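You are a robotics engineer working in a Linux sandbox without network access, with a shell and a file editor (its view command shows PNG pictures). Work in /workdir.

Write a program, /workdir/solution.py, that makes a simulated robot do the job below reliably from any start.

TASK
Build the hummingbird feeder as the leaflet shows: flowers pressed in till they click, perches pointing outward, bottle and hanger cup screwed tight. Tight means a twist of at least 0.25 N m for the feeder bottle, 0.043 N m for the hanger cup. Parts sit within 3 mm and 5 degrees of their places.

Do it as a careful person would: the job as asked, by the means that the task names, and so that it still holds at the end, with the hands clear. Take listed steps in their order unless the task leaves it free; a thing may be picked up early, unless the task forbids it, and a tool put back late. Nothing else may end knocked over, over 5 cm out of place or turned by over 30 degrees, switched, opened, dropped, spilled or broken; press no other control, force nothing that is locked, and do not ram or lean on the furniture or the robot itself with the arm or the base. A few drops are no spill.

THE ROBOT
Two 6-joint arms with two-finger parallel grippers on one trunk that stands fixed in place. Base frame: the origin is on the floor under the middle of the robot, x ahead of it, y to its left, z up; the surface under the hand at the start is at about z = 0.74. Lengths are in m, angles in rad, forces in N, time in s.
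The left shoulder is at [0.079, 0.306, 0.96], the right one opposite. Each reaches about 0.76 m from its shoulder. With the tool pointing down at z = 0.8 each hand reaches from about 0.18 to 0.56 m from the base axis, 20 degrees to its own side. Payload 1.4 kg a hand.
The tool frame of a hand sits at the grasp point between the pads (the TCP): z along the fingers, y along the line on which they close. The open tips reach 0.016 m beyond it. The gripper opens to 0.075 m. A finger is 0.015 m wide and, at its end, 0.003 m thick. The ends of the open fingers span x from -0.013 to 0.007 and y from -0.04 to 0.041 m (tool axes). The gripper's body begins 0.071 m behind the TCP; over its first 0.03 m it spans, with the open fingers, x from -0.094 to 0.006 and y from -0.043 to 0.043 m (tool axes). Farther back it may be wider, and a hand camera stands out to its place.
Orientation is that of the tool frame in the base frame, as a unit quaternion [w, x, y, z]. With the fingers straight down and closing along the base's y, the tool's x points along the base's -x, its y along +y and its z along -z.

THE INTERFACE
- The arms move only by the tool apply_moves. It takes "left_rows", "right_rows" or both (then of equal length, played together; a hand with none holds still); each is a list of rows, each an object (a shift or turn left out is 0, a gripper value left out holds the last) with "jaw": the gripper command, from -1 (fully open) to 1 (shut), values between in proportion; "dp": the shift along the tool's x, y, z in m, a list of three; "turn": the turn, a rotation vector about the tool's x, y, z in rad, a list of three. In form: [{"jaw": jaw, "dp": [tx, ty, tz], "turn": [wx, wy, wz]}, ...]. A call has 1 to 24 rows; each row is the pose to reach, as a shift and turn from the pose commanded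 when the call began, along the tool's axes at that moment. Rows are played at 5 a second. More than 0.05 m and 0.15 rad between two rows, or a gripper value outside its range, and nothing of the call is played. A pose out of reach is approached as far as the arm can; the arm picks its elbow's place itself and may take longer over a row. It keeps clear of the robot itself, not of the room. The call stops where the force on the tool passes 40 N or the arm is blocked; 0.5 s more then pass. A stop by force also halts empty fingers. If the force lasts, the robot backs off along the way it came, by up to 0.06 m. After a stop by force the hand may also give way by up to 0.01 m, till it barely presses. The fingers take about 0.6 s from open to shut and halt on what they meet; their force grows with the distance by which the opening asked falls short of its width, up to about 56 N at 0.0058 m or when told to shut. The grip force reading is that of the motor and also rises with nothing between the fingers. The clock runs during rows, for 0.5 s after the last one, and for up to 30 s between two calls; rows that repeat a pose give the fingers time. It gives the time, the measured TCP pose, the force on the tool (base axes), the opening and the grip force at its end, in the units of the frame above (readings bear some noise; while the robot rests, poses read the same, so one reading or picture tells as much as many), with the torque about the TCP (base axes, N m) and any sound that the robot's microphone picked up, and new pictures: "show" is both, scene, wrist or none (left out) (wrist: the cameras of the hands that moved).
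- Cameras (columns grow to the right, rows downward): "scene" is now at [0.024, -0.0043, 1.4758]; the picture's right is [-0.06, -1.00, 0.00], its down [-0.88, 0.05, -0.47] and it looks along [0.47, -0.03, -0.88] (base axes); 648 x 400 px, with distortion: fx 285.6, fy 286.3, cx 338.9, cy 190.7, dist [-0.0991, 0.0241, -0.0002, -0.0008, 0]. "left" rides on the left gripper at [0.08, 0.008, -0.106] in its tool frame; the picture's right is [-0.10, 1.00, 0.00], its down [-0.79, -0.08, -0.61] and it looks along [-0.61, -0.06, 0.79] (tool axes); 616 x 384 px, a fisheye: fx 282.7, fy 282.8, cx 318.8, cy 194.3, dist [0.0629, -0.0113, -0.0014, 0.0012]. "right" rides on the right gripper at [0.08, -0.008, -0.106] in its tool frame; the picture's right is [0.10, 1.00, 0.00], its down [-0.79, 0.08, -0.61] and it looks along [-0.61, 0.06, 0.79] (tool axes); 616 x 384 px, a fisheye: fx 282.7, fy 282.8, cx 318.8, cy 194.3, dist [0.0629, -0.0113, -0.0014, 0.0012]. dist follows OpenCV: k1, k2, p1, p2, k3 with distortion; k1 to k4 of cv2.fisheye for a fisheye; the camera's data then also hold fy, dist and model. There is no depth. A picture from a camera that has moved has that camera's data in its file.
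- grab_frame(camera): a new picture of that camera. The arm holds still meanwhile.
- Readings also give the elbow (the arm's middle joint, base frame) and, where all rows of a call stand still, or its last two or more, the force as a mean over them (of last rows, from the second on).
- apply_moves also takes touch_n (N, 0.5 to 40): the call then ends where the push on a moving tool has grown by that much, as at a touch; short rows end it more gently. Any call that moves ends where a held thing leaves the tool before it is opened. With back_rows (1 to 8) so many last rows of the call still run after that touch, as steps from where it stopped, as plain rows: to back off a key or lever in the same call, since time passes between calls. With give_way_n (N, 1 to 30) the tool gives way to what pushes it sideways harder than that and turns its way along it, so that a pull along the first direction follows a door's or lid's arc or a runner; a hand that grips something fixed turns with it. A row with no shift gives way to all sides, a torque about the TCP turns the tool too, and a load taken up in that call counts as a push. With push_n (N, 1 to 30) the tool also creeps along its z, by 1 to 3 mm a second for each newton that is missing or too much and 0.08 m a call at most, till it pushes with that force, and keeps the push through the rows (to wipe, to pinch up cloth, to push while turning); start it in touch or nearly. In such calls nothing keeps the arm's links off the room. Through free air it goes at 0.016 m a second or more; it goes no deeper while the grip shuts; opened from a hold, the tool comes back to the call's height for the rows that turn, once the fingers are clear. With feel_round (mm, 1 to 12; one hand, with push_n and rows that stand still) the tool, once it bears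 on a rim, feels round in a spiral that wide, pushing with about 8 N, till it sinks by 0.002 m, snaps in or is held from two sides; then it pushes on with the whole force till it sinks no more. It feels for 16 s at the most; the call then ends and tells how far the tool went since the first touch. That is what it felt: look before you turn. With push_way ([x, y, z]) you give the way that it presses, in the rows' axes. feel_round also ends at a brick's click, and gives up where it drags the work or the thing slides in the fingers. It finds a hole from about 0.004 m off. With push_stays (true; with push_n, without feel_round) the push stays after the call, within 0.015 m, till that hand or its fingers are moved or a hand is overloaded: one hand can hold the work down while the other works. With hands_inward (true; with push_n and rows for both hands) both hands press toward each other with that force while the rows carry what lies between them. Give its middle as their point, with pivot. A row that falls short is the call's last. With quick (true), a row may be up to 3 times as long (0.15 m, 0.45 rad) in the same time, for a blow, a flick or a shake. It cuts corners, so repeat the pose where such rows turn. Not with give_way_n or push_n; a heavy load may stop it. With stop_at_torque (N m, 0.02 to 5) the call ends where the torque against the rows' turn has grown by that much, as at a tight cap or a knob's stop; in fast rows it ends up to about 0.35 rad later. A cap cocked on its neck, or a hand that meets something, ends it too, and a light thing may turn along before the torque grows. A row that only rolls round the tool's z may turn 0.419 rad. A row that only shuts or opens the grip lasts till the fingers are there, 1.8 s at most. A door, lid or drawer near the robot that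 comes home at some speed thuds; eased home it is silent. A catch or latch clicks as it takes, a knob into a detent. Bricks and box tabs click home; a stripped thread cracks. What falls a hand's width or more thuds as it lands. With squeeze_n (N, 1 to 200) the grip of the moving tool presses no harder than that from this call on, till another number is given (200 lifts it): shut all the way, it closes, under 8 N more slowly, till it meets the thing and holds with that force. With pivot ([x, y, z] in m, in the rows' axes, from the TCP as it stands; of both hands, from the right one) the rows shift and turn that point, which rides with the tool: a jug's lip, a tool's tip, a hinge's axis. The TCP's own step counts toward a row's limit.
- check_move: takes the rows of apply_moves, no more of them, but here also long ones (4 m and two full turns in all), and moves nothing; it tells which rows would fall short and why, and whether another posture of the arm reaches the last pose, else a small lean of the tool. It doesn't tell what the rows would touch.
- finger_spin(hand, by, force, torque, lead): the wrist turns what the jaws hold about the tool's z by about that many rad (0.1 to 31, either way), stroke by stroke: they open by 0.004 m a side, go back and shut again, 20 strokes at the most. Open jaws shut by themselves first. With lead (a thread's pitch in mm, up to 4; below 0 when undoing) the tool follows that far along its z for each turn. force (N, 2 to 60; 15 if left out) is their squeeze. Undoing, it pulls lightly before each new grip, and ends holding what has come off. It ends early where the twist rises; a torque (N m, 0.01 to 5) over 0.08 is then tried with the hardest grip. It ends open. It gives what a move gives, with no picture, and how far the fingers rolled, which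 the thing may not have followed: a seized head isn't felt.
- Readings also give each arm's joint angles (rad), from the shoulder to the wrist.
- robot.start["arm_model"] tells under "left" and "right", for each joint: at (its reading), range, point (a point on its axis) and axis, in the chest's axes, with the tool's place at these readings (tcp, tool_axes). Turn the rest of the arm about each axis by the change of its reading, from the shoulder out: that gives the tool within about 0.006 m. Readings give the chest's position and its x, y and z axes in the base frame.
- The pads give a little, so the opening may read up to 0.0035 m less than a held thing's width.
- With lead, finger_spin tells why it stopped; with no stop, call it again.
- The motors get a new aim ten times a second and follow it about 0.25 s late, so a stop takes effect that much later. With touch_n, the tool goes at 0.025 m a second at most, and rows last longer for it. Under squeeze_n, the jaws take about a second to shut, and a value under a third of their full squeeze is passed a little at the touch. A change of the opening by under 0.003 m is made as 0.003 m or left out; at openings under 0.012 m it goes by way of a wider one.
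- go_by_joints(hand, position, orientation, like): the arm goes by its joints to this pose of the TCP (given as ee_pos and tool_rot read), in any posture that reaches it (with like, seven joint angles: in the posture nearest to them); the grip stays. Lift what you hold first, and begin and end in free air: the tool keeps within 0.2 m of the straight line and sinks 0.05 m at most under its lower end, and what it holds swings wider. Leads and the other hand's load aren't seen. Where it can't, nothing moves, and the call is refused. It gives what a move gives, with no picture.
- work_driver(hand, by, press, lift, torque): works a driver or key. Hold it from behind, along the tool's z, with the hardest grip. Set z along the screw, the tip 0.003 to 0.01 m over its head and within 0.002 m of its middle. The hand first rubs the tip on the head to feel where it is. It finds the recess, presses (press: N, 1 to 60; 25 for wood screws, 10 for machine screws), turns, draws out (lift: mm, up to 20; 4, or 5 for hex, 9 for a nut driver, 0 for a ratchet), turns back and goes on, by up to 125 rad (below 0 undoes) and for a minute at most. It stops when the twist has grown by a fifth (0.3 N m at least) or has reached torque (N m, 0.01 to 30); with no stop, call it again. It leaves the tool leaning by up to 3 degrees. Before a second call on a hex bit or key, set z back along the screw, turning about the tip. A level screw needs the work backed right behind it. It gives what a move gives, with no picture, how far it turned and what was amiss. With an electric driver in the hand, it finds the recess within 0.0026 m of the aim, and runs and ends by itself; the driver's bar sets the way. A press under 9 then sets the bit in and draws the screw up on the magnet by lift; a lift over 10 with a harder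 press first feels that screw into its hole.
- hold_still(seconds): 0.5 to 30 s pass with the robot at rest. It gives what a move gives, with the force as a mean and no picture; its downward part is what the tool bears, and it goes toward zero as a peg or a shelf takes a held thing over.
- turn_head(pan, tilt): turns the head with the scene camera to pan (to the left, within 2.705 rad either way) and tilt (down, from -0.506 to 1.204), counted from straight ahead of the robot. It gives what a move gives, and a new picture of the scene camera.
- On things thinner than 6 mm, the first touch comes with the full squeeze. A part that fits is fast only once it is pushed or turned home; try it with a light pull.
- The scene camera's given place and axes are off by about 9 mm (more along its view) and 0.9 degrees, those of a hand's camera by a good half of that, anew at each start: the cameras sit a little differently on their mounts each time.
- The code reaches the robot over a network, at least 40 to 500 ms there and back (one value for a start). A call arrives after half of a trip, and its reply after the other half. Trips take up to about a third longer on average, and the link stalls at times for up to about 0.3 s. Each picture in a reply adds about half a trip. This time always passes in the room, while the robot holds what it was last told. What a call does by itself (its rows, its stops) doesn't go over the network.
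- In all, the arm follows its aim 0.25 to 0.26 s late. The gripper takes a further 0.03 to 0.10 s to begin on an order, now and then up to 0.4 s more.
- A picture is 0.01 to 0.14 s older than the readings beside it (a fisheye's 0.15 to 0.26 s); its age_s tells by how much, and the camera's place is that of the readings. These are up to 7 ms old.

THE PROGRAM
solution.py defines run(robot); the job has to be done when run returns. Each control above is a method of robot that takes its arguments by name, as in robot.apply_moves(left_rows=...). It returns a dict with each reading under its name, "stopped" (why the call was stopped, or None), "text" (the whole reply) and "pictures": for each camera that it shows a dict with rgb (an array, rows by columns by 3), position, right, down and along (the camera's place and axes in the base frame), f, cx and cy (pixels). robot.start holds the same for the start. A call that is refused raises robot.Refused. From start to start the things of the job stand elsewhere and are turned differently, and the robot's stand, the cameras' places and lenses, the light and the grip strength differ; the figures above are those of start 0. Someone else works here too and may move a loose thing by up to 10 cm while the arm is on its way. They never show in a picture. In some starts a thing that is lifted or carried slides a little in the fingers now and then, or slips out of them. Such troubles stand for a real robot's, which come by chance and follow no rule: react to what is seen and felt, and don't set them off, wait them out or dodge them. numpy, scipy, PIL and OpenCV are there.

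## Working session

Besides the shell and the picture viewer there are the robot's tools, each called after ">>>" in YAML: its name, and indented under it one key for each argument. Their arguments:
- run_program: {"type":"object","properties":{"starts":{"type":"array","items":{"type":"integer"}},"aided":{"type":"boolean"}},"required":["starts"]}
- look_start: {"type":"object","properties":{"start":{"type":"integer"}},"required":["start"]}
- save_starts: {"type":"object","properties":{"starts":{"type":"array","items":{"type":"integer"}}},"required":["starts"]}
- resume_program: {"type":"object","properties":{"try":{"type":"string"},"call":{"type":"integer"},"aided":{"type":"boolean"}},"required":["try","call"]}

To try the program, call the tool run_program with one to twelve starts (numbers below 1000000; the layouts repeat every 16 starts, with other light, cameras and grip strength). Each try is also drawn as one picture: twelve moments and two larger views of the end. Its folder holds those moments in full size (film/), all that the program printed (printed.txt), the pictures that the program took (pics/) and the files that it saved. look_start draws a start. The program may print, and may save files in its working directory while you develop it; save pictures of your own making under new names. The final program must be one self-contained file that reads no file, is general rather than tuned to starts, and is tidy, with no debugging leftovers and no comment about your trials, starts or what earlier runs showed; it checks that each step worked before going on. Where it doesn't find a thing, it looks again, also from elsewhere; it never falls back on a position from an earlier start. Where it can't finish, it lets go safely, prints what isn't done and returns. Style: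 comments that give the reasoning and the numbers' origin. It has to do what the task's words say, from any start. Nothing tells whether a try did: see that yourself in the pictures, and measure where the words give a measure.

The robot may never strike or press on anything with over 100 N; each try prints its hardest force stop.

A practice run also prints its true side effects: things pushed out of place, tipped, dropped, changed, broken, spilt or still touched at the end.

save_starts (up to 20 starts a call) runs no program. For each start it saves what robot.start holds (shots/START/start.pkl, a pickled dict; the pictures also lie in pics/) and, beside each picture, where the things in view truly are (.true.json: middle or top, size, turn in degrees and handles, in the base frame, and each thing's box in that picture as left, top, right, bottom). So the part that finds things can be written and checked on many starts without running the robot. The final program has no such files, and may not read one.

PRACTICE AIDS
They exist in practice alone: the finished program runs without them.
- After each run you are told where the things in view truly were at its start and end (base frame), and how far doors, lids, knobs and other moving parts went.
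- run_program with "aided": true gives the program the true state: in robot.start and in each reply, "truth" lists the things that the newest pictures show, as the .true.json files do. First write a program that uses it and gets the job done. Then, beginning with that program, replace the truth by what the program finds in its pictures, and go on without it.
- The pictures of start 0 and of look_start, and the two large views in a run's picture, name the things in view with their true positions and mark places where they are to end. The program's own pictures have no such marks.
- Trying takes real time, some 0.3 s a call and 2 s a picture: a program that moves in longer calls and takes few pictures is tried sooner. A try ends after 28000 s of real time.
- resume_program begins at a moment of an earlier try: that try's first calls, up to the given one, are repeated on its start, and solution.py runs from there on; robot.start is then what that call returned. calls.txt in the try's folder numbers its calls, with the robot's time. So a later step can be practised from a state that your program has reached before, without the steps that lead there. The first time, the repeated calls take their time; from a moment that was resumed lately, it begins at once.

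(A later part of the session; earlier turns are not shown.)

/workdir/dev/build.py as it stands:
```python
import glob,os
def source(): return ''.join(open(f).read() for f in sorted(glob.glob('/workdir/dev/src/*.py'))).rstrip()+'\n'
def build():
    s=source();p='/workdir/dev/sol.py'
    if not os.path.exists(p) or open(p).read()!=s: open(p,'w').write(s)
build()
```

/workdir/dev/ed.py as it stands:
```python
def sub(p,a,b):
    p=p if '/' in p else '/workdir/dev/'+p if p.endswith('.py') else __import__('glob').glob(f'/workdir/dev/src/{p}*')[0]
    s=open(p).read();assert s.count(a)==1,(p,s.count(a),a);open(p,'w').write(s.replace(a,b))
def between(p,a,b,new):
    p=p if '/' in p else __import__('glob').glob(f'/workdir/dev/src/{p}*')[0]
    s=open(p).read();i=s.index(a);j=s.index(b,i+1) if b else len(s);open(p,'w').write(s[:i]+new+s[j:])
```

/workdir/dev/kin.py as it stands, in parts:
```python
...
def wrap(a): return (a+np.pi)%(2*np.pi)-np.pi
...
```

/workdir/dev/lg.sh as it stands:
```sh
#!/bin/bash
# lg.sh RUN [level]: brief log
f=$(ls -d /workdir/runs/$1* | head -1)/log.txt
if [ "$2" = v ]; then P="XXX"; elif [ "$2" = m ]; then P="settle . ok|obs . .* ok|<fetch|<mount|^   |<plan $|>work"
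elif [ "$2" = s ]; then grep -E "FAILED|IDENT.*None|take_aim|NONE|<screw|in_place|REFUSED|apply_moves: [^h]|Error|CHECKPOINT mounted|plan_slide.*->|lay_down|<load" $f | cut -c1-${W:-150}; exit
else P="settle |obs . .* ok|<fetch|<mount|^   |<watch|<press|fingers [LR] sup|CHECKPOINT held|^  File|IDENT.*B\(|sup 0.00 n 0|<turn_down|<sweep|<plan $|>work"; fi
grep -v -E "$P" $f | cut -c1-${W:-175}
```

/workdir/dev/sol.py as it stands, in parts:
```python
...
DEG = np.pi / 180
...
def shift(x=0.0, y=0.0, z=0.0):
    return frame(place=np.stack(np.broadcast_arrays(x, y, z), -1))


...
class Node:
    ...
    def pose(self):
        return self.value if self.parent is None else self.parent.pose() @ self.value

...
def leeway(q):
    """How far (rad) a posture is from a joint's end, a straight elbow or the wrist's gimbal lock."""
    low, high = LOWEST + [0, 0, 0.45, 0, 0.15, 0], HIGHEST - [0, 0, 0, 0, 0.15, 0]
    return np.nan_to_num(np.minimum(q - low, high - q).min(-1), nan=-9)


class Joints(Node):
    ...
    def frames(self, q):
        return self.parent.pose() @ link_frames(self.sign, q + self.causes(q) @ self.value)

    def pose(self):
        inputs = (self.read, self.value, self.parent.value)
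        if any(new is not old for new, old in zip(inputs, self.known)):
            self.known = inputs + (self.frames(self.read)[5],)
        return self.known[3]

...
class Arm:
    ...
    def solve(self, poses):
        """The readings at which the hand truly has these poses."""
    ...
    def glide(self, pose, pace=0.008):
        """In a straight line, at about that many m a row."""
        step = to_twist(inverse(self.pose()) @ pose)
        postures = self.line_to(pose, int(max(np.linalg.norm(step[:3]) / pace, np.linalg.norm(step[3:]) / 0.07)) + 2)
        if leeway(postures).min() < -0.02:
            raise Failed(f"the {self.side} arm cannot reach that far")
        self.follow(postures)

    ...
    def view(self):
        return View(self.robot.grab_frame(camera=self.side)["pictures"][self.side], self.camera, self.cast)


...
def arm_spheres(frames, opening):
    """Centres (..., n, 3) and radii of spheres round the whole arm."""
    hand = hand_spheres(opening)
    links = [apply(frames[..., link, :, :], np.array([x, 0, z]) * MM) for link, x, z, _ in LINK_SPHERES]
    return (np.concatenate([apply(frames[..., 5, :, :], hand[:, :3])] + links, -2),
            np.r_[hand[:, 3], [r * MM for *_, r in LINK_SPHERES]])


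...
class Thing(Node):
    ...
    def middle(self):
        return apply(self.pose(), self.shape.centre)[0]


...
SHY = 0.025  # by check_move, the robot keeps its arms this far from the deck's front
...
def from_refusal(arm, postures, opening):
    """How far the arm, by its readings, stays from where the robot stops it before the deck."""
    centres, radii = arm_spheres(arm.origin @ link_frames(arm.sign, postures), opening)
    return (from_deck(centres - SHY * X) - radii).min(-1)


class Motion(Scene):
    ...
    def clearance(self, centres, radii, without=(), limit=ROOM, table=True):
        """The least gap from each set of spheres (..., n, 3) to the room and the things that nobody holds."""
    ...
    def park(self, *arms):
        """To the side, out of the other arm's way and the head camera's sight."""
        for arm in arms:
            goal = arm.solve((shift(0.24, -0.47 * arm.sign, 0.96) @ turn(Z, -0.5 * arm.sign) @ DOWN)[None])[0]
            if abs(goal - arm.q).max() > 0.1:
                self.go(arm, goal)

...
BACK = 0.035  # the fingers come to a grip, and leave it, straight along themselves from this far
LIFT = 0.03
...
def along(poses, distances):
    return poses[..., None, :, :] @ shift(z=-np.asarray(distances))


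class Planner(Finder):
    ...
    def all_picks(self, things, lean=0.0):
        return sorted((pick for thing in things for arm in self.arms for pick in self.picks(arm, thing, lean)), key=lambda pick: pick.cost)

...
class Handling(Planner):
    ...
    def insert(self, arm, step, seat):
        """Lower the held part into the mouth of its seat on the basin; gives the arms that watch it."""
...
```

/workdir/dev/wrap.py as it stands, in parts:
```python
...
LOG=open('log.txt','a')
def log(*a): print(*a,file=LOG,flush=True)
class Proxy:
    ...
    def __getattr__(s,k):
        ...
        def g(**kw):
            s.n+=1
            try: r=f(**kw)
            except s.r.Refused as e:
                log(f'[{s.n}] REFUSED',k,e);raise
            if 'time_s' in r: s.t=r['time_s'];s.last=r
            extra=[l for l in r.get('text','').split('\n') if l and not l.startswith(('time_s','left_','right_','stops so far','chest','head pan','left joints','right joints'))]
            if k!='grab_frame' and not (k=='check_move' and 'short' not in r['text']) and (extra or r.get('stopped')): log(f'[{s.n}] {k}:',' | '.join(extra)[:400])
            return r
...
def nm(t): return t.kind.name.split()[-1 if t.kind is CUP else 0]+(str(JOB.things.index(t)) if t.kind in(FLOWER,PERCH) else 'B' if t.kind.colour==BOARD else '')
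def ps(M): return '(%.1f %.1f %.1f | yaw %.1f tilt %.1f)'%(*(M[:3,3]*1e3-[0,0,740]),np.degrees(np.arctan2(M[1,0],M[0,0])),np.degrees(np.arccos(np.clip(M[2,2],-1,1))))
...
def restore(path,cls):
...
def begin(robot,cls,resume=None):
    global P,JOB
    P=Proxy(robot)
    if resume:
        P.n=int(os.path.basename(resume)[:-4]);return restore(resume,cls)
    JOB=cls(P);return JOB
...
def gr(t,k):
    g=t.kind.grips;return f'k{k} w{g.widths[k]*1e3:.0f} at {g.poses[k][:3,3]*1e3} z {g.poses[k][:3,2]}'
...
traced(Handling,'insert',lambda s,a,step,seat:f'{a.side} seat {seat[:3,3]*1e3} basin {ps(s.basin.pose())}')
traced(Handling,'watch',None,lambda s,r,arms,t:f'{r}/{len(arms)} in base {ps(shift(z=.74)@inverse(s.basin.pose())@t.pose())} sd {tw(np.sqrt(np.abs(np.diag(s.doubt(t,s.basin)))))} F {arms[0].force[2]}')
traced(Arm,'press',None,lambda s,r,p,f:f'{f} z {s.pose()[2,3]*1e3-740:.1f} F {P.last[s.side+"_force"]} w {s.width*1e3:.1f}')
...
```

```bash
cd /workdir; dev/lg.sh 034 m | cut -c1-150 | grep -v "<turn_down 22 -> 2[0-3].* push 7 .*Mz -\?0.0" | head -120
```

```text
[871] CHECKPOINT stage cover t=0 cpu=6
[871] CHECKPOINT stage flower 1 t=0 cpu=6
[871] CHECKPOINT stage perch 1 t=0 cpu=6
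[871] CHECKPOINT stage bottle t=0 cpu=6
[881] <plan_slide (378.6 32.9 1.2 | yaw -49.3 tilt 0.7) unease 0.6 edge 0.188 none
[881] >grasp left bottle (376.6 32.9 33.9 | yaw 131.1 tilt 1.7) k566 w55 at [ -0.   -0.  112.8] z [ 0.  0. -1.] open 71 tilt 2 c 0.4
[892] CHECKPOINT screw bottle t=1688 cpu=7
[892] >screw left basin (378.6 32.9 1.2 | yaw -49.3 tilt 0.7)
[892] <sweep [ 15. 220.] at 144.9
[893] <press [-0. -0. -7.] z 144.9 F [1.4, -0.4, 6.2] w 55.3
[894] <turn_down 15 -> 15.0 push 7 z 143.8 F [ 1.1 -1.6  6.9] Mz 0.07 w 55.3
[896] <sweep [ -0. 235.] at 135.0
[903] <sweep [230.   5.] at 135.2
[904] <press [-0. -0. -7.] z 135.0 F [0.3, 1.3, 6.5] w 55.3
[916] <sweep [ 10. 225.] at 135.0
[922] <sweep [235.   0.] at 133.3
[923] <press [-0. -0. -7.] z 133.0 F [1.0, -1.0, 6.8] w 55.3
[934] <turn_down 10 -> 9.1 push 7 z 129.9 F [0.6 1.2 7.4] Mz 0.02 w 55.3
[936] <sweep [ 10. 225.] at 135.0
[944] <sweep [235.   0.] at 135.3
[945] <press [-0. -0. -7.] z 135.0 F [0.2, -0.8, 7.2] w 55.3
[956] <turn_down 10 -> 8.9 push 7 z 131.9 F [-0.3  0.5  6.1] Mz -0.02 w 55.3
[958] <sweep [  5. 230.] at 135.0
[966] <sweep [235.   0.] at 134.3
[967] <press [-0. -0. -7.] z 134.3 F [1.5, -0.1, 7.4] w 55.3
[978] <turn_down 10 -> 10.1 push 7 z 132.0 F [ 2.4 -1.2  6. ] Mz 0.02 w 55.3
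[980] <sweep [ -0. 235.] at 135.0
[988] <sweep [225.  10.] at 136.2
[989] <press [-0. -0. -7.] z 136.1 F [1.8, -1.6, 6.2] w 55.3
[991] <turn_down 22 -> 20.9 push 7 z 134.7 F [-0.9  1.4  5.4] Mz 0.23 w 55.3
[993] <press [ -0.  -0. -18.] z 133.9 F [1.2, -1.8, 17.3] w 55.3
[994] <turn_down 9 -> 5.5 push 18 z 132.7 F [-0.1 -0.7 17.8] Mz 0.4 w 55.3
[994] <screw True turned 939
[998] <watch 1/1 in base (-0.0 -0.0 22.4 | yaw -38.4 tilt 0.0) sd [0.3 0.3 0.4 mm 0.2 0.2 0.0 deg] F -1.6
[998] CHECKPOINT mounted bottle t=1912 cpu=14
[998] CHECKPOINT stage hanger cup t=1912 cpu=14
[1002] <plan_slide (385.3 19.1 1.1 | yaw -105.8 tilt 0.0) unease 4.1 edge 0.188 -> (365.3 59.1 1.1 | yaw -105.8 tilt 0.0) 0.0
[1002] >grasp left basin (385.3 19.1 1.1 | yaw -105.8 tilt 0.0) k56 w17 at [-37.288 -64.585  21.576] z [ 0.354  0.612 -0.707] open 33 tilt 45 c 2.4
[1017] <plan_slide (363.6 58.0 0.8 | yaw -106.3 tilt 0.0) unease 0.0 edge 0.188 none
[1017] >grasp right cup (294.3 -268.5 24.5 | yaw -44.3 tilt 89.8) k13 w45 at [-8.8  0.  24. ] z [1. 0. 0.] open 61 tilt 1 c 0.0
[1034] CHECKPOINT held0 t=1975 cpu=18
[1034] <take width 45.4 grip off [-0.5 -0.6 -0.4 mm -2.4 0.2 0.4 deg]
[1034] CHECKPOINT held cup t=1975 cpu=18
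[1034] >hand_over right k169 w45 at [-0.  -0.  32.8] z [ 0.  0. -1.] at (418.6 -102.2 99.9 | yaw 147.3 tilt 118.4)
[1058] <hand_over width 45.2 grip off [0.2 0.0 1.7 mm -0.4 -0.1 -1.1 deg]
[1058] >insert left seat [  0.    0.  158.8] basin (363.7 58.0 0.9 | yaw -106.3 tilt 0.1)
[1071] <watch 2/2 in base (-2.2 -1.0 186.0 | yaw -89.6 tilt 0.7) sd [0.4 0.4 0.2 mm 0.2 0.3 0.8 deg] F 0.4
[1075] <watch 2/2 in base (-2.3 -0.9 186.2 | yaw -89.4 tilt 0.7) sd [0.4 0.3 0.2 mm 0.2 0.2 0.7 deg] F 0.4
[1078] <watch 2/2 in base (0.1 0.9 174.6 | yaw -89.5 tilt 0.4) sd [0.3 0.3 0.2 mm 0.2 0.2 0.6 deg] F 0.2
[1082] <watch 2/2 in base (0.2 0.4 173.7 | yaw -90.0 tilt 0.1) sd [0.3 0.3 0.2 mm 0.2 0.2 0.5 deg] F 0.1
[1088] settle l NO 3 [0.3 0.4 -3.2 mm 0.3 0.3 -0.0 deg] -> [0.0 0.7 1.9 mm 0.5 0.7 -0.0 deg]
[1091] settle l NO 3 [0.0 0.7 -0.1 mm 0.5 0.7 -0.0 deg] -> [0.1 0.7 0.0 mm 0.5 0.7 -0.0 deg]
[1094] settle l NO 3 [0.1 0.7 -2.0 mm 0.5 0.7 -0.0 deg] -> [0.1 0.6 -2.0 mm 0.4 0.6 -0.0 deg]
[1096] obs R cup NO sup 0.29 n 61 rel [0.0 0.0 0.0 mm 0.0 0.0 0.0 deg] own 0.0 0.0s
[1096] <watch 1/2 in base (1.1 1.3 162.3 | yaw -89.7 tilt 0.6) sd [0.4 0.3 0.3 mm 0.2 0.2 0.5 deg] F 2.9
[1096] CHECKPOINT screw cup t=2086 cpu=26
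[1096] >screw left basin (363.5 59.2 1.8 | yaw -106.6 tilt 0.2)
[1100] <sweep [230.  10.] at 196.6
[1101] <press [-0. -0. -7.] z 197.1 F [0.1, 0.0, 4.7] w 45.2
[1113] <sweep [  5. 230.] at 190.0
[1120] <sweep [235.   0.] at 189.8
[1121] <press [-0. -0. -7.] z 190.3 F [0.9, 0.1, 6.8] w 45.4
[1132] <turn_down 10 -> 9.6 push 7 z 186.3 F [-0.5  0.3  5.7] Mz -0.01 w 45.4
[1134] <sweep [  5. 230.] at 190.0
[1142] <sweep [235.   0.] at 189.3
[1143] <press [-0. -0. -7.] z 189.9 F [1.4, 0.0, 6.7] w 45.0
[1154] <turn_down 10 -> 9.6 push 7 z 182.8 F [0.5 0.  5. ] Mz -0.01 w 45.0
[1156] <sweep [  5. 235.] at 190.0
[1167] <sweep [240.   0.] at 189.3
[1168] <press [-0. -0. -7.] z 190.1 F [1.1, 0.4, 6.9] w 45.4
[1179] <turn_down 15 -> 14.5 push 7 z 185.4 F [ 1.2 -0.1  7.9] Mz 0.02 w 45.4
[1181] <sweep [  5. 235.] at 190.0
[1188] <sweep [240.   0.] at 189.5
[1189] <press [-0. -0. -7.] z 190.2 F [1.8, -0.3, 7.3] w 45.0
[1197] <turn_down 22 -> 20.9 push 7 z 186.9 F [-0.1 -0.8  8.6] Mz 0.21 w 44.8
[1199] <press [-0. -0. -7.] z 188.4 F [0.0, 0.6, 6.5] w 44.8
[1200] <turn_down 9 -> 7.7 push 7 z 186.6 F [ 0.6 -0.9  8.1] Mz 0.2 w 44.8
[1200] <screw True turned 1075
[1204] <watch 1/1 in base (-0.3 0.2 159.2 | yaw -85.1 tilt 0.2) sd [0.2 0.2 0.3 mm 0.3 0.3 0.7 deg] F -1.0
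[1204] CHECKPOINT mounted hanger cup t=2324 cpu=31
Traceback (most recent call last):
  File "/workdir/dev/wrap.py", line 173, in full
  File "/workdir/dev/sol.py", line 2387, in build
  File "/workdir/dev/sol.py", line 2378, in check_perches
  File "/workdir/dev/sol.py", line 2325, in behold
  File "/workdir/dev/wrap.py", line 133, in g
  File "/workdir/dev/wrap.py", line 142, in <lambda>
IndexError: list index out of range
```

View /workdir/runs/034_start11/film.png

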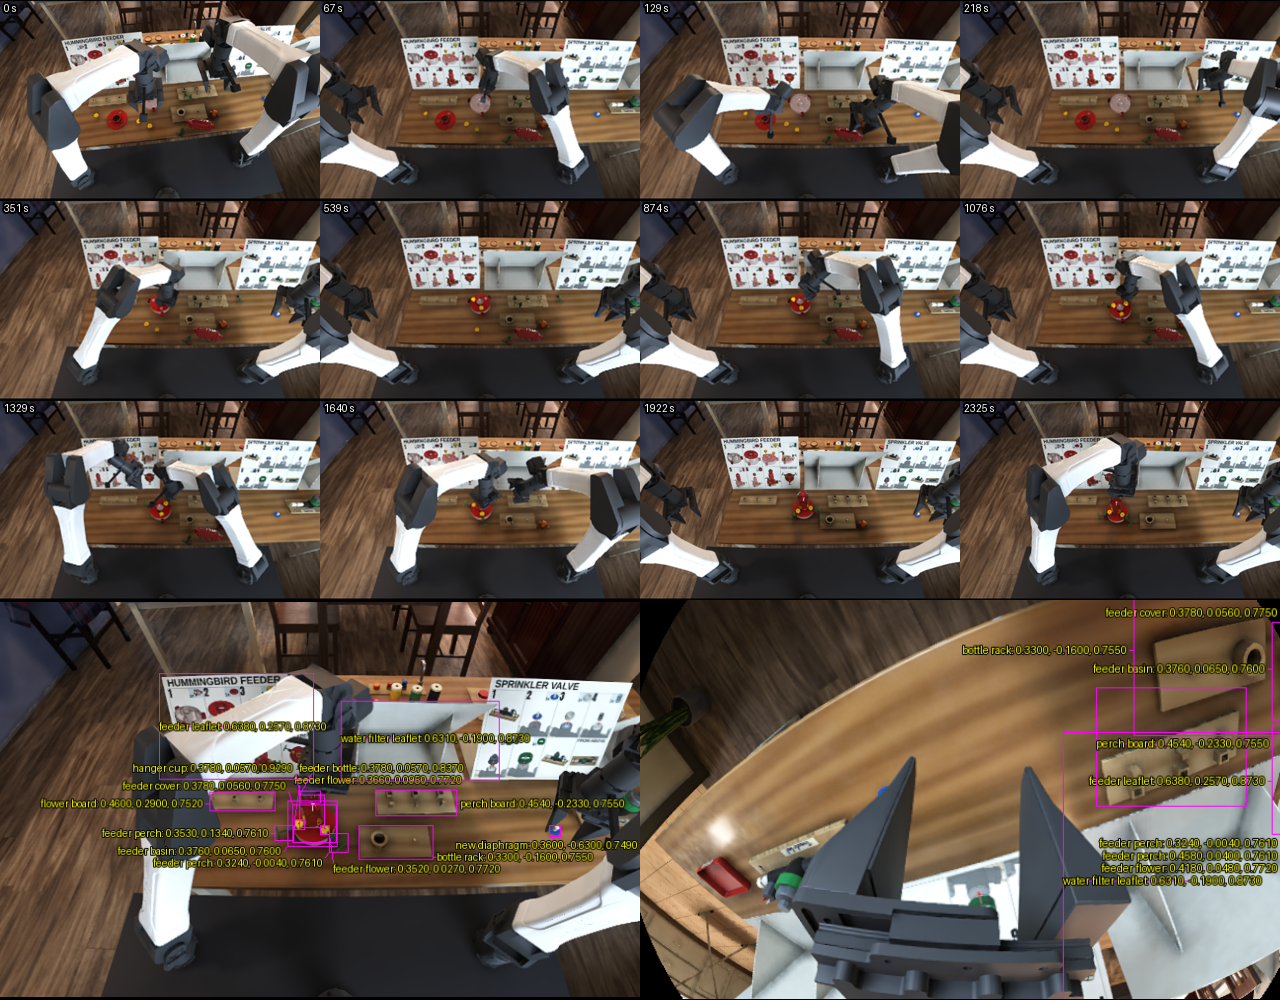

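```bash
cd /workdir/dev; python3 - <<'EOF'
from ed import *
sub('wrap.py'," F {arms[0].force[2]}')"," F {arms and arms[0].force[2]}')")
sub('wrap.py','''            s.n+=1
            try: r=f(**kw)
''','''            s.n+=1;t0=time.time();ts=s.t
            try: r=f(**kw)
''')
sub('wrap.py','''            extra=[l for l''','''            print(s.n,k,len(kw.get('left_rows',kw.get('right_rows',()))),'%.2f %.2f %.1f'%(s.t-ts,time.time()-t0,t0),'/'.join(reversed([fr.name for fr in traceback.extract_stack() if fr.filename.endswith('sol.py')])),file=TIM,flush=True)
            extra=[l for l''')
sub('wrap.py','''def log(*a)''','''TIM=open('times.txt','a')
def log(*a)''')
EOF
cd /workdir; cat > solution.py <<'EOF'
import sys; sys.path.insert(0,'/workdir/dev')
from wrap import *
def run(robot):
    job=begin(robot,Job)
    job.park(*job.arms)
    for k in range(6):
        job.left.glide(shift(y=-0.05*(-1)**k)@job.left.pose());job.left.view()
    r=job.robot.hold_still(seconds=10);print(r['text'])
EOF
```

```text
(no output)
```

>>> run_program:
  starts: [32]

```text
start 32: the program ran to its end; ended at 32 s after 18 calls; force stops 0; side effects: none; picture: runs/035_start32/film.png
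truly, at the start (base frame, m): feeder basin middle [0.497, -0.066, 0.76], turned 170.0 degrees; feeder cover middle [0.427, 0.24, 0.749], turned -121.0 degrees; feeder perch middle [0.526, -0.517, 0.747], turned 135.0 degrees; feeder perch middle [0.503, -0.237, 0.754], turned 57.0 degrees; feeder perch middle [0.437, -0.424, 0.747], turned -76.0 degrees; feeder flower middle [0.537, 0.044, 0.752], turned 21.0 degrees; feeder flower middle [0.582, 0.303, 0.76], turned 163.0 degrees; feeder flower middle [0.595, 0.153, 0.752], turned -148.0 degrees; feeder bottle middle [0.36, -0.111, 0.767], turned 82.0 degrees; hanger cup middle [0.363, -0.239, 0.763], turned 65.0 degrees; bottle rack middle [0.43, -0.26, 0.755], turned -90.0 degrees; perch board middle [0.555, -0.33, 0.755], turned -90.0 degrees; flower board middle [0.559, 0.215, 0.752], turned -91.0 degrees
truly, at the end (base frame, m): feeder basin middle [0.497, -0.066, 0.76], turned 170.0 degrees; feeder cover middle [0.427, 0.24, 0.749], turned -121.0 degrees; feeder perch middle [0.526, -0.517, 0.747], turned 135.0 degrees; feeder perch middle [0.503, -0.237, 0.754], turned 57.0 degrees; feeder perch middle [0.437, -0.424, 0.747], turned -76.0 degrees; feeder flower middle [0.537, 0.044, 0.752], turned 21.0 degrees; feeder flower middle [0.582, 0.303, 0.76], turned 163.0 degrees; feeder flower middle [0.595, 0.153, 0.752], turned -148.0 degrees; feeder bottle middle [0.36, -0.111, 0.767], turned 82.0 degrees; hanger cup middle [0.363, -0.239, 0.763], turned 65.0 degrees; bottle rack middle [0.43, -0.26, 0.755], turned -90.0 degrees; new diaphragm middle [0.46, -0.73, 0.749], turned -90.0 degrees; perch board middle [0.555, -0.33, 0.755], turned -90.0 degrees
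time_s: 32.1
left_ee_pos: [0.236, 0.4703, 0.9587]
left_tool_rot: [-0.005, -0.247, 0.969, 0.001]
left_force: [0.1, 0.1, -0.5]
left_mean force: [-0.48, -0.72, -0.3]
left_moment: [-0.03, -0.01, 0.04]
left_width: 0.0749
left_finger_force: 0.1
left_joint angles: [-0.724, 0.07, 0.0, 1.84, 1.239, 1.578, -0.225]
left_elbow: [0.0892, 0.3248, 1.2232]
right_ee_pos: [0.2396, -0.4728, 0.9612]
right_tool_rot: [0.001, 0.249, 0.969, -0.005]
right_force: [-0.2, 0.9, 0.2]
right_mean force: [-0.35, 0.51, -0.24]
right_moment: [-0.02, -0.01, 0.0]
right_width: 0.0749
right_finger_force: 0.0
right_joint angles: [-0.723, 0.072, 0.0, 1.824, 1.237, 1.578, -0.22]
right_elbow: [0.089, -0.3262, 1.2229]
chest position: [0.0, 0.0002, 0.96]
chest axes: [[1.0, 0.0, 0.0], [0.0, 1.0, 0.0], [0.0, 0.0, 1.0]]
head pan, tilt: [0.0, 1.0]
```

>>> run_program:
  starts: [33,34]

```text
start 33: the program ran to its end; ended at 41 s after 19 calls; force stops 0; side effects: none; picture: runs/036_start33/film.png
truly, at the start (base frame, m): feeder basin middle [0.469, -0.022, 0.76], turned 91.0 degrees; feeder cover middle [0.338, 0.165, 0.749], turned 26.0 degrees; feeder perch middle [0.54, -0.304, 0.754], turned -51.0 degrees; feeder perch middle [0.364, -0.39, 0.747], turned 105.0 degrees; feeder perch middle [0.495, -0.446, 0.754], turned -161.0 degrees; feeder flower middle [0.485, 0.329, 0.752], turned 28.0 degrees; feeder flower middle [0.302, 0.035, 0.752], turned -11.0 degrees; feeder flower middle [0.458, 0.178, 0.752], turned 105.0 degrees; feeder bottle middle [0.495, -0.15, 0.768], turned -173.0 degrees; hanger cup middle [0.391, -0.426, 0.767], turned 53.0 degrees; bottle rack middle [0.358, -0.231, 0.755], turned -103.0 degrees; perch board middle [0.505, -0.33, 0.755], turned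 -90.0 degrees; flower board middle [0.512, 0.223, 0.752], turned -101.0 degrees; water filter leaflet middle [0.681, -0.29, 0.873], turned 90.0 degrees; feeder leaflet middle [0.688, 0.159, 0.873], turned -90.0 degrees
truly, at the end (base frame, m): feeder basin middle [0.469, -0.022, 0.76], turned 91.0 degrees; feeder cover middle [0.338, 0.165, 0.749], turned 26.0 degrees; feeder perch middle [0.54, -0.304, 0.754], turned -51.0 degrees; feeder perch middle [0.364, -0.39, 0.747], turned 105.0 degrees; feeder perch middle [0.495, -0.446, 0.754], turned -161.0 degrees; feeder flower middle [0.485, 0.329, 0.752], turned 28.0 degrees; feeder flower middle [0.302, 0.035, 0.752], turned -11.0 degrees; feeder flower middle [0.458, 0.178, 0.752], turned 105.0 degrees; feeder bottle middle [0.495, -0.15, 0.768], turned -173.0 degrees; hanger cup middle [0.391, -0.426, 0.767], turned 53.0 degrees; bottle rack middle [0.358, -0.231, 0.755], turned -103.0 degrees; perch board middle [0.505, -0.33, 0.755], turned -90.0 degrees; new diaphragm middle [0.41, -0.73, 0.749], turned -90.0 degrees; flower board middle [0.512, 0.223, 0.752], turned -101.0 degrees
time_s: 41.2
left_ee_pos: [0.2378, 0.4723, 0.9595]
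left_tool_rot: [-0.001, -0.249, 0.969, 0.005]
left_force: [0.9, -0.4, -0.1]
left_mean force: [-0.48, -0.69, -0.24]
left_moment: [0.02, 0.01, 0.01]
left_width: 0.0751
left_finger_force: 0.1
left_joint angles: [-0.724, 0.07, 0.0, 1.834, 1.234, 1.581, -0.222]
left_elbow: [0.089, 0.3251, 1.2228]
right_ee_pos: [0.2382, -0.4732, 0.9605]
right_tool_rot: [0.004, 0.248, 0.969, -0.009]
right_force: [1.0, 0.4, 0.6]
right_mean force: [0.31, -0.09, 0.02]
right_moment: [0.01, 0.03, 0.0]
right_width: 0.0751
right_finger_force: 0.2
right_joint angles: [-0.724, 0.061, 0.0, 1.838, 1.229, 1.583, -0.222]
right_elbow: [0.0871, -0.3241, 1.223]
chest position: [0.0, -0.0001, 0.9598]
chest axes: [[1.0, 0.0, 0.0], [0.0, 1.0, 0.0], [0.0, 0.0, 1.0]]
head pan, tilt: [0.0, 1.002]

start 34: the program ran to its end; ended at 32 s after 18 calls; force stops 0; side effects: none; picture: runs/036_start34/film.png
truly, at the start (base frame, m): feeder basin middle [0.584, -0.005, 0.76], turned 0.0 degrees; feeder cover middle [0.437, 0.076, 0.749], turned -97.0 degrees; feeder perch middle [0.62, -0.194, 0.751], turned 97.0 degrees; feeder perch middle [0.632, -0.33, 0.763], turned 62.0 degrees; feeder perch middle [0.413, -0.431, 0.747], turned -140.0 degrees; feeder flower middle [0.482, 0.232, 0.752], turned 18.0 degrees; feeder flower middle [0.559, 0.227, 0.752], turned 167.0 degrees; feeder flower middle [0.42, -0.042, 0.752], turned 5.0 degrees; feeder bottle middle [0.428, -0.244, 0.775], turned 72.0 degrees; hanger cup middle [0.448, -0.095, 0.763], turned 179.0 degrees; bottle rack middle [0.451, -0.247, 0.755], turned -104.0 degrees; perch board middle [0.618, -0.313, 0.755], turned -89.0 degrees; flower board middle [0.602, 0.247, 0.752], turned -101.0 degrees
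truly, at the end (base frame, m): feeder basin middle [0.584, -0.005, 0.76], turned 0.0 degrees; feeder cover middle [0.437, 0.076, 0.749], turned -97.0 degrees; feeder perch middle [0.62, -0.194, 0.751], turned 97.0 degrees; feeder perch middle [0.632, -0.33, 0.763], turned 62.0 degrees; feeder perch middle [0.413, -0.431, 0.747], turned -140.0 degrees; feeder flower middle [0.482, 0.232, 0.752], turned 18.0 degrees; feeder flower middle [0.559, 0.227, 0.752], turned 167.0 degrees; feeder flower middle [0.42, -0.042, 0.752], turned 5.0 degrees; feeder bottle middle [0.428, -0.244, 0.775], turned 72.0 degrees; hanger cup middle [0.448, -0.095, 0.763], turned 179.0 degrees; bottle rack middle [0.451, -0.247, 0.755], turned -104.0 degrees; new diaphragm middle [0.51, -0.68, 0.749], turned -90.0 degrees
time_s: 32.2
left_ee_pos: [0.2381, 0.4701, 0.9606]
left_tool_rot: [-0.002, -0.247, 0.969, 0.001]
left_force: [-0.5, -0.8, -0.7]
left_mean force: [-0.48, -0.64, -0.42]
left_moment: [0.02, -0.01, 0.03]
left_width: 0.0749
left_finger_force: 0.0
left_joint angles: [-0.721, 0.07, 0.0, 1.831, 1.244, 1.574, -0.222]
left_elbow: [0.089, 0.3249, 1.2229]
right_ee_pos: [0.2396, -0.4729, 0.9611]
right_tool_rot: [0.003, 0.247, 0.969, -0.008]
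right_force: [0.3, 0.0, -0.6]
right_mean force: [0.3, -0.09, 0.03]
right_moment: [0.02, 0.0, -0.05]
right_width: 0.0749
right_finger_force: 0.0
right_joint angles: [-0.721, 0.066, 0.0, 1.829, 1.234, 1.581, -0.222]
right_elbow: [0.0879, -0.325, 1.2229]
chest position: [-0.0001, -0.0, 0.96]
chest axes: [[1.0, 0.0, 0.0], [0.0, 1.0, 0.0], [0.0, 0.0, 1.0]]
head pan, tilt: [-0.002, 1.0]
```

```bash
cd /workdir; for r in runs/03[5-7]*; do echo $r; head -1 $r/times.txt; tail -1 $r/times.txt; done; cut -d' ' -f1-5 runs/035*/times.txt; nproc; ps aux --sort=-%cpu | head -5 | cut -c1-200
```

```text
runs/035_start32
1 turn_head 0 1.20 1.25 1798564088.6 __init__/__init__/__init__
18 hold_still 0 10.70 5.68 1798564107.6 
runs/036_start33
1 turn_head 0 1.40 1.45 1798564145.3 __init__/__init__/__init__
19 hold_still 0 11.30 5.94 1798564170.3 
runs/036_start34
1 turn_head 0 1.20 1.26 1798564145.4 __init__/__init__/__init__
18 hold_still 0 10.60 5.51 1798564164.8 
1 turn_head 0 1.20 1.25
2 check_move 24 0.00 0.14
3 apply_moves 8 2.30 1.38
4 check_move 24 0.00 0.11
5 apply_moves 11 2.90 1.66
6 apply_moves 9 2.40 1.63
7 grab_frame 0 0.00 0.93
8 apply_moves 9 2.50 1.42
9 grab_frame 0 0.00 0.82
10 apply_moves 9 2.50 1.61
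11 grab_frame 0 0.00 0.97
12 apply_moves 9 2.60 1.58
13 grab_frame 0 0.00 0.78
14 apply_moves 9 2.50 1.42
15 grab_frame 0 0.00 0.94
16 apply_moves 9 2.50 1.51
17 grab_frame 0 0.00 0.76
18 hold_still 0 10.70 5.68
2
USER       PID %CPU %MEM    VSZ   RSS TTY      STAT START   TIME COMMAND
root         1  0.2  0.3  68828 16088 ?        S<Ll 10:58   1:02 /process_api --firecracker-init --addr 0.0.0.0:2024 --max-ws-buffer-size 32768 --block-local-connections --log-vsock-port 5002 --contro
root      6034  0.1  0.0      0     0 ?        I    17:06   0:00 [kdamond.0]
root        15  0.0  0.0      0     0 ?        I    10:58   0:02 [rcu_preempt]
```

```bash
cd /workdir; free -m; cat dev/t6.py dev/lay.py; ls -d runs/*/ck | while read d; do echo $d $(ls $d | sort -n | head -4); done
```

```text
               total        used        free      shared  buff/cache   available
Mem:            3984         301        3654          13         252        3683
Swap:              0           0           0
from wrap import *
import wrap,glob
for f in sys.argv[1:]:
    job=restore(f,Job);print(f)
    for t in job.family(job.basin)[1:]:
        M=t.value;a=np.arctan2(M[1,3],M[0,3]);a=round(a/(2*np.pi/3))*2*np.pi/3
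        print('  ',nm(t),ps(shift(z=.74)@turn(Z,-a)@M),tw(np.sqrt(abs(np.diag(job.doubt(t,job.basin))))))
import json,cv2,numpy as np
for s in range(16):
    t=json.load(open(f'shots/{s}/pics/000_scene.true.json'))['things']
    o=[]
    for x in t:
        n=x['name'].replace('feeder ','').replace('hanger ','')
        if n in('basin','cover','perch','flower','bottle','cup'): o.append(f"{n[:3]}({x['centre'][0]:.2f},{x['centre'][1]:.2f},z{(x['centre'][2]-.74)*1e3:.0f},y{x['yaw']:.0f},t{x['tilt']})")
        elif n=='bottle rack': o.append(f"rack({x['centre'][0]:.2f},{x['centre'][1]:.2f})")
    print(s,' '.join(o))
runs/011_start5/ck 34.pkl 156.pkl
runs/012_start5/ck 36.pkl
runs/012_start7/ck 32.pkl
runs/013_start12/ck 33.pkl 107.pkl
runs/013_start8/ck 33.pkl 117.pkl
runs/014_start11/ck 35.pkl 107.pkl 126.pkl 150.pkl
runs/015_start11/ck 357.pkl 389.pkl 521.pkl 557.pkl
runs/019_start11/ck 288.pkl 408.pkl 582.pkl
runs/020_start11/ck 342.pkl 424.pkl 460.pkl 479.pkl
runs/021_start11/ck 765.pkl 796.pkl
runs/022_start11/ck 805.pkl 810.pkl 823.pkl 831.pkl
runs/023_start11/ck 809.pkl 819.pkl
runs/024_start11/ck 809.pkl 828.pkl 871.pkl
runs/025_start11/ck 881.pkl 897.pkl 913.pkl 932.pkl
runs/026_start11/ck 958.pkl 983.pkl 989.pkl
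runs/027_start11/ck 992.pkl 995.pkl 998.pkl 1001.pkl
runs/029_start11/ck 1013.pkl 1055.pkl
runs/030_start11/ck 851.pkl 914.pkl
runs/031_start11/ck 1069.pkl 1089.pkl 1133.pkl
runs/032_start11/ck 1148.pkl 1157.pkl 1169.pkl 1178.pkl
runs/033_start11/ck 1332.pkl 1342.pkl 1360.pkl
runs/034_start11/ck 871.pkl 892.pkl 998.pkl 1034.pkl
```

```bash
cd /workdir; python3 dev/lay.py; cat > dev/t7.py <<'EOF'
from wrap import *
import wrap,glob,types
wrap.P=types.SimpleNamespace(n=0,t=0)
def why(job,th):
    g=th.kind.grips;print(nm(th),ps(th.pose()),'mid',th.middle())
    for arm in job.arms:
        poses=th.pose()@g.poses
        Q=arm.solve(np.concatenate([along(poses,[0,.012,BACK]),(shift(z=LIFT)@poses)[:,None]],1));lw=leeway(Q).min(-1);out=[]
        for k in np.flatnonzero(lw>-.0):
            op=min(g.widths[k]+.009,.075);c,r=arm_spheres(arm.joints.frames(Q[k]),op)
            cl=job.clearance(c,r,[th],.02).min();rf=from_refusal(arm,Q[k],op).min(-1)+SHY
            out.append((min(rf-SHY,cl),rf,cl,lw[k],k))
        for _,rf,cl,l,k in sorted(out,reverse=True)[:4]: print('  ',arm.side,'deck %.0f clear %.1f lee %.2f'%(rf*1e3,cl*1e3,l),gr(th,k),'tool z',poses[k][:3,2],'x',poses[k][:3,0])
if __name__=='__main__':
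  for f in sys.argv[1:]:
    job=restore(f,Job);job.wary=.008;print(f,'edge',job.edge)
    for th in job.things[1:10]:
        if th.parent is None and th.known:
            n=[len(job.all_picks([th],l*DEG)) for l in (0,5,-5)]
            print(nm(th),n,end='; ')
            if not sum(n): print();why(job,th)
    print()
EOF
cd tmp/m; OMP_NUM_THREADS=1 python3 ../../dev/t7.py /workdir/runs/011_start5/ck/156.pkl /workdir/runs/013_start12/ck/107.pkl /workdir/runs/013_start8/ck/117.pkl 2>&1 | cut -c1-220
```

```text
0 bas(0.50,-0.07,z20,y170,t0) cov(0.43,0.24,z9,y-121,t0) per(0.53,-0.52,z7,y135,t34) per(0.50,-0.24,z14,y57,t90) per(0.44,-0.42,z7,y-76,t34) flo(0.54,0.04,z12,y21,t0) flo(0.58,0.30,z20,y163,t0) flo(0.59,0.15,z12,y-148,t0) bot(0.36,-0.11,z27,y82,t90) cup(0.36,-0.24,z23,y65,t90) rack(0.43,-0.26)
1 bas(0.47,-0.02,z20,y91,t0) cov(0.34,0.17,z9,y26,t0) per(0.54,-0.30,z14,y-51,t43) per(0.36,-0.39,z7,y105,t34) per(0.49,-0.45,z14,y-161,t43) flo(0.48,0.33,z12,y28,t0) flo(0.30,0.04,z12,y-11,t0) flo(0.46,0.18,z12,y105,t0) bot(0.49,-0.15,z28,y-173,t90) cup(0.39,-0.43,z27,y53,t45) rack(0.36,-0.23)
2 bas(0.58,-0.01,z20,y0,t0) cov(0.44,0.08,z9,y-97,t0) per(0.62,-0.19,z11,y97,t46) per(0.63,-0.33,z23,y62,t10) per(0.41,-0.43,z7,y-140,t34) flo(0.48,0.23,z12,y18,t0) flo(0.56,0.23,z12,y167,t0) flo(0.42,-0.04,z12,y5,t0) bot(0.43,-0.24,z35,y72,t90) cup(0.45,-0.10,z23,y179,t90) rack(0.45,-0.25)
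3 bas(0.52,-0.11,z20,y-86,t0) cov(0.44,0.09,z9,y-85,t0) per(0.54,-0.45,z15,y111,t34) per(0.48,-0.55,z7,y-124,t34) per(0.34,-0.28,z7,y-175,t34) flo(0.44,0.19,z12,y-4,t0) flo(0.51,0.29,z12,y-29,t0) flo(0.53,0.20,z12,y-23,t0) bot(0.38,-0.18,z28,y84,t90) cup(0.39,-0.40,z27,y156,t43) rack(0.44,-0.30)
4 bas(0.46,-0.03,z20,y-166,t0) cov(0.46,0.20,z9,y37,t0) per(0.57,-0.30,z11,y-167,t46) per(0.63,-0.20,z11,y-91,t22) per(0.53,-0.39,z7,y23,t34) flo(0.65,0.29,z12,y4,t0) flo(0.60,0.24,z20,y149,t0) flo(0.58,0.31,z12,y-147,t0) bot(0.39,-0.25,z28,y-122,t90) cup(0.55,-0.14,z27,y-135,t43) rack(0.48,-0.26)
5 bas(0.42,-0.17,z20,y-90,t0) cov(0.27,0.07,z9,y124,t0) per(0.44,-0.29,z10,y-40,t32) per(0.39,-0.54,z7,y87,t34) per(0.48,-0.41,z11,y160,t22) flo(0.27,-0.07,z12,y-139,t0) flo(0.50,0.20,z12,y-34,t0) flo(0.39,0.08,z12,y31,t0) bot(0.29,-0.20,z28,y42,t90) cup(0.26,-0.41,z23,y-107,t90) rack(0.33,-0.36)
6 bas(0.42,-0.07,z20,y-90,t0) cov(0.32,0.14,z9,y62,t0) per(0.45,-0.20,z11,y-142,t32) per(0.46,-0.34,z25,y160,t0) per(0.48,-0.53,z7,y-85,t34) flo(0.44,0.03,z12,y78,t0) flo(0.49,0.10,z12,y53,t90) flo(0.25,0.04,z12,y-37,t180) bot(0.24,-0.00,z28,y-73,t90) cup(0.32,-0.42,z23,y-170,t90) rack(0.33,-0.26)
7 bas(0.47,0.03,z20,y-91,t0) cov(0.40,0.31,z9,y-42,t0) per(0.55,-0.13,z15,y151,t34) per(0.55,-0.26,z15,y124,t34) per(0.55,-0.40,z7,y-71,t34) flo(0.47,0.19,z12,y139,t180) flo(0.51,0.36,z12,y28,t0) flo(0.41,0.13,z12,y-102,t0) bot(0.34,-0.26,z28,y66,t90) cup(0.43,-0.30,z23,y86,t90) rack(0.43,-0.16)
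8 bas(0.36,0.01,z20,y-95,t0) cov(0.27,0.18,z9,y-83,t0) per(0.40,-0.25,z23,y-15,t10) per(0.26,-0.40,z7,y49,t34) per(0.39,-0.17,z23,y-13,t10) flo(0.28,0.27,z12,y92,t0) flo(0.34,0.20,z12,y170,t180) flo(0.19,0.08,z12,y134,t0) bot(0.18,-0.17,z28,y-1,t90) cup(0.26,-0.21,z31,y122,t90) rack(0.25,-0.21)
9 bas(0.39,-0.12,z20,y-94,t0) cov(0.27,0.07,z9,y42,t0) per(0.41,-0.26,z15,y-153,t34) per(0.34,-0.54,z7,y109,t34) per(0.34,-0.48,z7,y19,t34) flo(0.41,0.29,z12,y-65,t0) flo(0.45,0.17,z12,y149,t0) flo(0.25,-0.15,z12,y-127,t0) bot(0.21,-0.24,z33,y-100,t97) cup(0.23,-0.46,z23,y-76,t90) rack(0.28,-0.31)
10 bas(0.43,-0.06,z20,y-89,t0) cov(0.31,0.18,z9,y-150,t0) per(0.28,-0.24,z7,y-117,t34) per(0.57,-0.31,z13,y108,t78) per(0.38,-0.50,z7,y-34,t34) flo(0.51,0.04,z12,y-125,t0) flo(0.42,0.26,z12,y-95,t0) flo(0.33,-0.08,z12,y-4,t0) bot(0.36,-0.31,z36,y89,t90) cup(0.33,-0.37,z31,y-132,t90) rack(0.37,-0.30)
11 bas(0.42,0.04,z20,y-79,t0) cov(0.34,0.23,z9,y70,t0) per(0.46,-0.42,z7,y-174,t34) per(0.42,-0.17,z25,y72,t0) per(0.23,-0.10,z7,y139,t34) flo(0.36,0.34,z12,y27,t0) flo(0.31,0.11,z12,y20,t0) flo(0.28,0.05,z12,y66,t0) bot(0.25,-0.20,z28,y-107,t90) cup(0.30,-0.29,z23,y-121,t90) rack(0.33,-0.16)
12 bas(0.58,-0.03,z20,y-93,t0) cov(0.49,0.14,z9,y-96,t0) per(0.43,-0.03,z7,y-175,t34) per(0.64,-0.40,z17,y80,t110) per(0.46,-0.42,z7,y-9,t34) flo(0.39,0.06,z12,y-141,t0) flo(0.49,0.25,z12,y-15,t0) flo(0.54,0.25,z12,y-65,t0) bot(0.38,-0.20,z28,y-79,t90) cup(0.51,-0.28,z31,y106,t90) rack(0.47,-0.24)
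13 bas(0.50,-0.01,z20,y66,t0) cov(0.42,0.23,z9,y110,t0) per(0.57,-0.21,z19,y-179,t7) per(0.51,-0.16,z11,y-27,t22) per(0.53,-0.43,z7,y0,t34) flo(0.60,0.21,z12,y142,t0) flo(0.52,0.37,z12,y150,t0) flo(0.53,0.13,z12,y-28,t0) bot(0.35,-0.38,z28,y-139,t90) cup(0.36,-0.26,z31,y173,t90) rack(0.40,-0.23)
14 bas(0.41,-0.01,z20,y-88,t0) cov(0.31,0.24,z9,y69,t0) per(0.24,-0.10,z7,y125,t34) per(0.45,-0.12,z7,y-2,t34) per(0.46,-0.42,z7,y-155,t34) flo(0.41,0.38,z12,y148,t0) flo(0.24,-0.00,z12,y-133,t0) flo(0.44,0.10,z12,y-146,t0) bot(0.27,-0.30,z32,y-95,t95) cup(0.34,-0.44,z23,y-10,t90) rack(0.35,-0.20)
15 bas(0.50,-0.04,z20,y178,t0) cov(0.42,0.17,z9,y5,t0) per(0.56,-0.26,z25,y180,t0) per(0.54,-0.52,z7,y173,t34) per(0.58,-0.18,z7,y-97,t34) flo(0.52,0.34,z12,y-121,t0) flo(0.59,0.09,z20,y-105,t0) flo(0.46,0.28,z12,y152,t0) bot(0.46,-0.13,z27,y76,t90) cup(0.39,-0.44,z23,y-137,t90) rack(0.43,-0.26)
/workdir/runs/011_start5/ck/156.pkl edge 0.18800000000000006
cover [103, 96, 103]; bottle [24, 28, 26]; cup [15, 13, 15]; flower4 [5, 6, 3]; perch5 [0, 0, 0]; 
perch5 (487.7 -408.8 0.3 | yaw 160.9 tilt 23.9) mid [ 0.468 -0.402  0.75 ]
   right deck 115 clear -0.3 lee 1.15 k63 w13 at [ 2.   0.  41.3] z [ 0.  0. -1.] tool z [ 0.381 -0.138 -0.914] x [-0.864  0.299 -0.406]
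   right deck 114 clear -0.5 lee 1.17 k25 w13 at [-0.   0.  36.8] z [ 0.  0. -1.] tool z [ 0.381 -0.138 -0.914] x [-0.864  0.299 -0.406]
   right deck 122 clear -0.9 lee 0.79 k65 w13 at [ 4.666  0.    40.949] z [-0.259  0.    -0.966] tool z [ 0.592 -0.211 -0.778] x [-0.736  0.253 -0.628]
   right deck 121 clear -1.0 lee 0.81 k27 w13 at [ 2.278  0.    36.5  ] z [-0.259  0.    -0.966] tool z [ 0.592 -0.211 -0.778] x [-0.736  0.253 -0.628]
flower6 [20, 17, 22]; perch7 [22, 18, 20]; flower8 [35, 32, 34]; perch9 [6, 5, 7]; 
/workdir/runs/013_start12/ck/107.pkl edge 0.3320000000000002
cover [73, 78, 87]; bottle [50, 51, 51]; cup [17, 17, 16]; flower4 [36, 34, 39]; perch5 [22, 19, 18]; flower6 [19, 19, 22]; perch7 [13, 11, 12]; flower8 [20, 17, 19]; perch9 [1, 1, 1]; 
/workdir/runs/013_start8/ck/117.pkl edge 0.19600000000000006
cover [76, 78, 85]; bottle [0, 0, 0]; 
bottle (175.5 -250.5 31.5 | yaw -179.2 tilt 90.1) mid [ 0.178 -0.177  0.771]
   left deck 21 clear -2.3 lee 0.36 k523 w55 at [ -2.4    -2.4   111.394] z [ 0.5    0.5   -0.707] tool z [-0.546 -0.691 -0.475] x [-0.499  0.723 -0.478]
   left deck 22 clear -4.6 lee 0.44 k521 w55 at [ -2.939  -2.939 110.4  ] z [ 0.612  0.612 -0.5  ] tool z [-0.656 -0.48  -0.582] x [-0.341  0.877 -0.339]
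   left deck 21 clear -7.7 lee 0.38 k366 w55 at [-2.4   -2.4   83.394] z [ 0.5    0.5   -0.707] tool z [-0.546 -0.691 -0.475] x [-0.499  0.723 -0.478]
   left deck 22 clear -8.1 lee 0.44 k364 w55 at [-2.939 -2.939 82.4  ] z [ 0.612  0.612 -0.5  ] tool z [-0.656 -0.48  -0.582] x [-0.341  0.877 -0.339]
   right deck 21 clear -4.3 lee 0.28 k516 w55 at [ -3.394  -3.394 108.   ] z [0.707 0.707 0.   ] tool z [-0.739  0.023 -0.673] x [-0.033 -0.999  0.002]
   right deck 21 clear -6.4 lee 0.30 k359 w55 at [-3.394 -3.394 80.   ] z [0.707 0.707 0.   ] tool z [-0.739  0.023 -0.673] x [-0.033 -0.999  0.002]
   right deck 18 clear -0.6 lee 0.14 k518 w55 at [ -3.278  -3.278 109.242] z [ 0.683  0.683 -0.259] tool z [-0.722 -0.237 -0.65 ] x [ 0.16  -0.971  0.176]
   right deck 18 clear -6.7 lee 0.19 k361 w55 at [-3.278 -3.278 81.242] z [ 0.683  0.683 -0.259] tool z [-0.722 -0.237 -0.65 ] x [ 0.16  -0.971  0.176]
cup [2, 2, 2]; flower4 [0, 0, 0]; 
flower4 (185.0 76.4 -1.2 | yaw 162.9 tilt 0.9) mid [0.185 0.077 0.751]
   left deck 23 clear -10.3 lee 0.66 k67 w23 at [-3.642 -6.307 27.283] z [ 0.354  0.612 -0.707] tool z [-0.528 -0.485 -0.697] x [-0.508 -0.477  0.717]
   left deck 11 clear 5.3 lee 0.69 k69 w23 at [-2.575 -4.46  28.92 ] z [ 0.25   0.433 -0.866] tool z [-0.378 -0.345 -0.859] x [-0.627 -0.587  0.512]
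   left deck 11 clear 2.1 lee 0.15 k66 w23 at [-3.642 -6.307 27.283] z [ 0.354  0.612 -0.707] tool z [-0.528 -0.485 -0.697] x [ 0.508  0.477 -0.717]
   left deck 28 clear -14.8 lee 0.07 k19 w23 at [-7.283  0.    27.283] z [ 0.707  0.    -0.707] tool z [-0.686  0.204 -0.699] x [-0.666  0.212  0.715]
   right deck 14 clear -6.4 lee 0.10 k18 w23 at [-7.283  0.    27.283] z [ 0.707  0.    -0.707] tool z [-0.686  0.204 -0.699] x [ 0.666 -0.212 -0.715]
   right deck 23 clear -14.8 lee 0.34 k19 w23 at [-7.283  0.    27.283] z [ 0.707  0.    -0.707] tool z [-0.686  0.204 -0.699] x [-0.666  0.212  0.715]
   right deck 5 clear -5.0 lee 0.67 k127 w23 at [-3.642  6.307 27.283] z [ 0.354 -0.612 -0.707] tool z [-0.168  0.685 -0.709] x [ 0.148 -0.693 -0.705]
   right deck 5 clear -10.6 lee 0.31 k20 w23 at [-5.15  0.   28.92] z [ 0.5    0.    -0.866] tool z [-0.49   0.142 -0.86 ] x [ 0.821 -0.258 -0.51 ]
perch5 [8, 6, 7]; flower6 [39, 40, 42]; perch7 [30, 31, 31]; flower8 [18, 18, 17]; perch9 [11, 11, 14]; 
```

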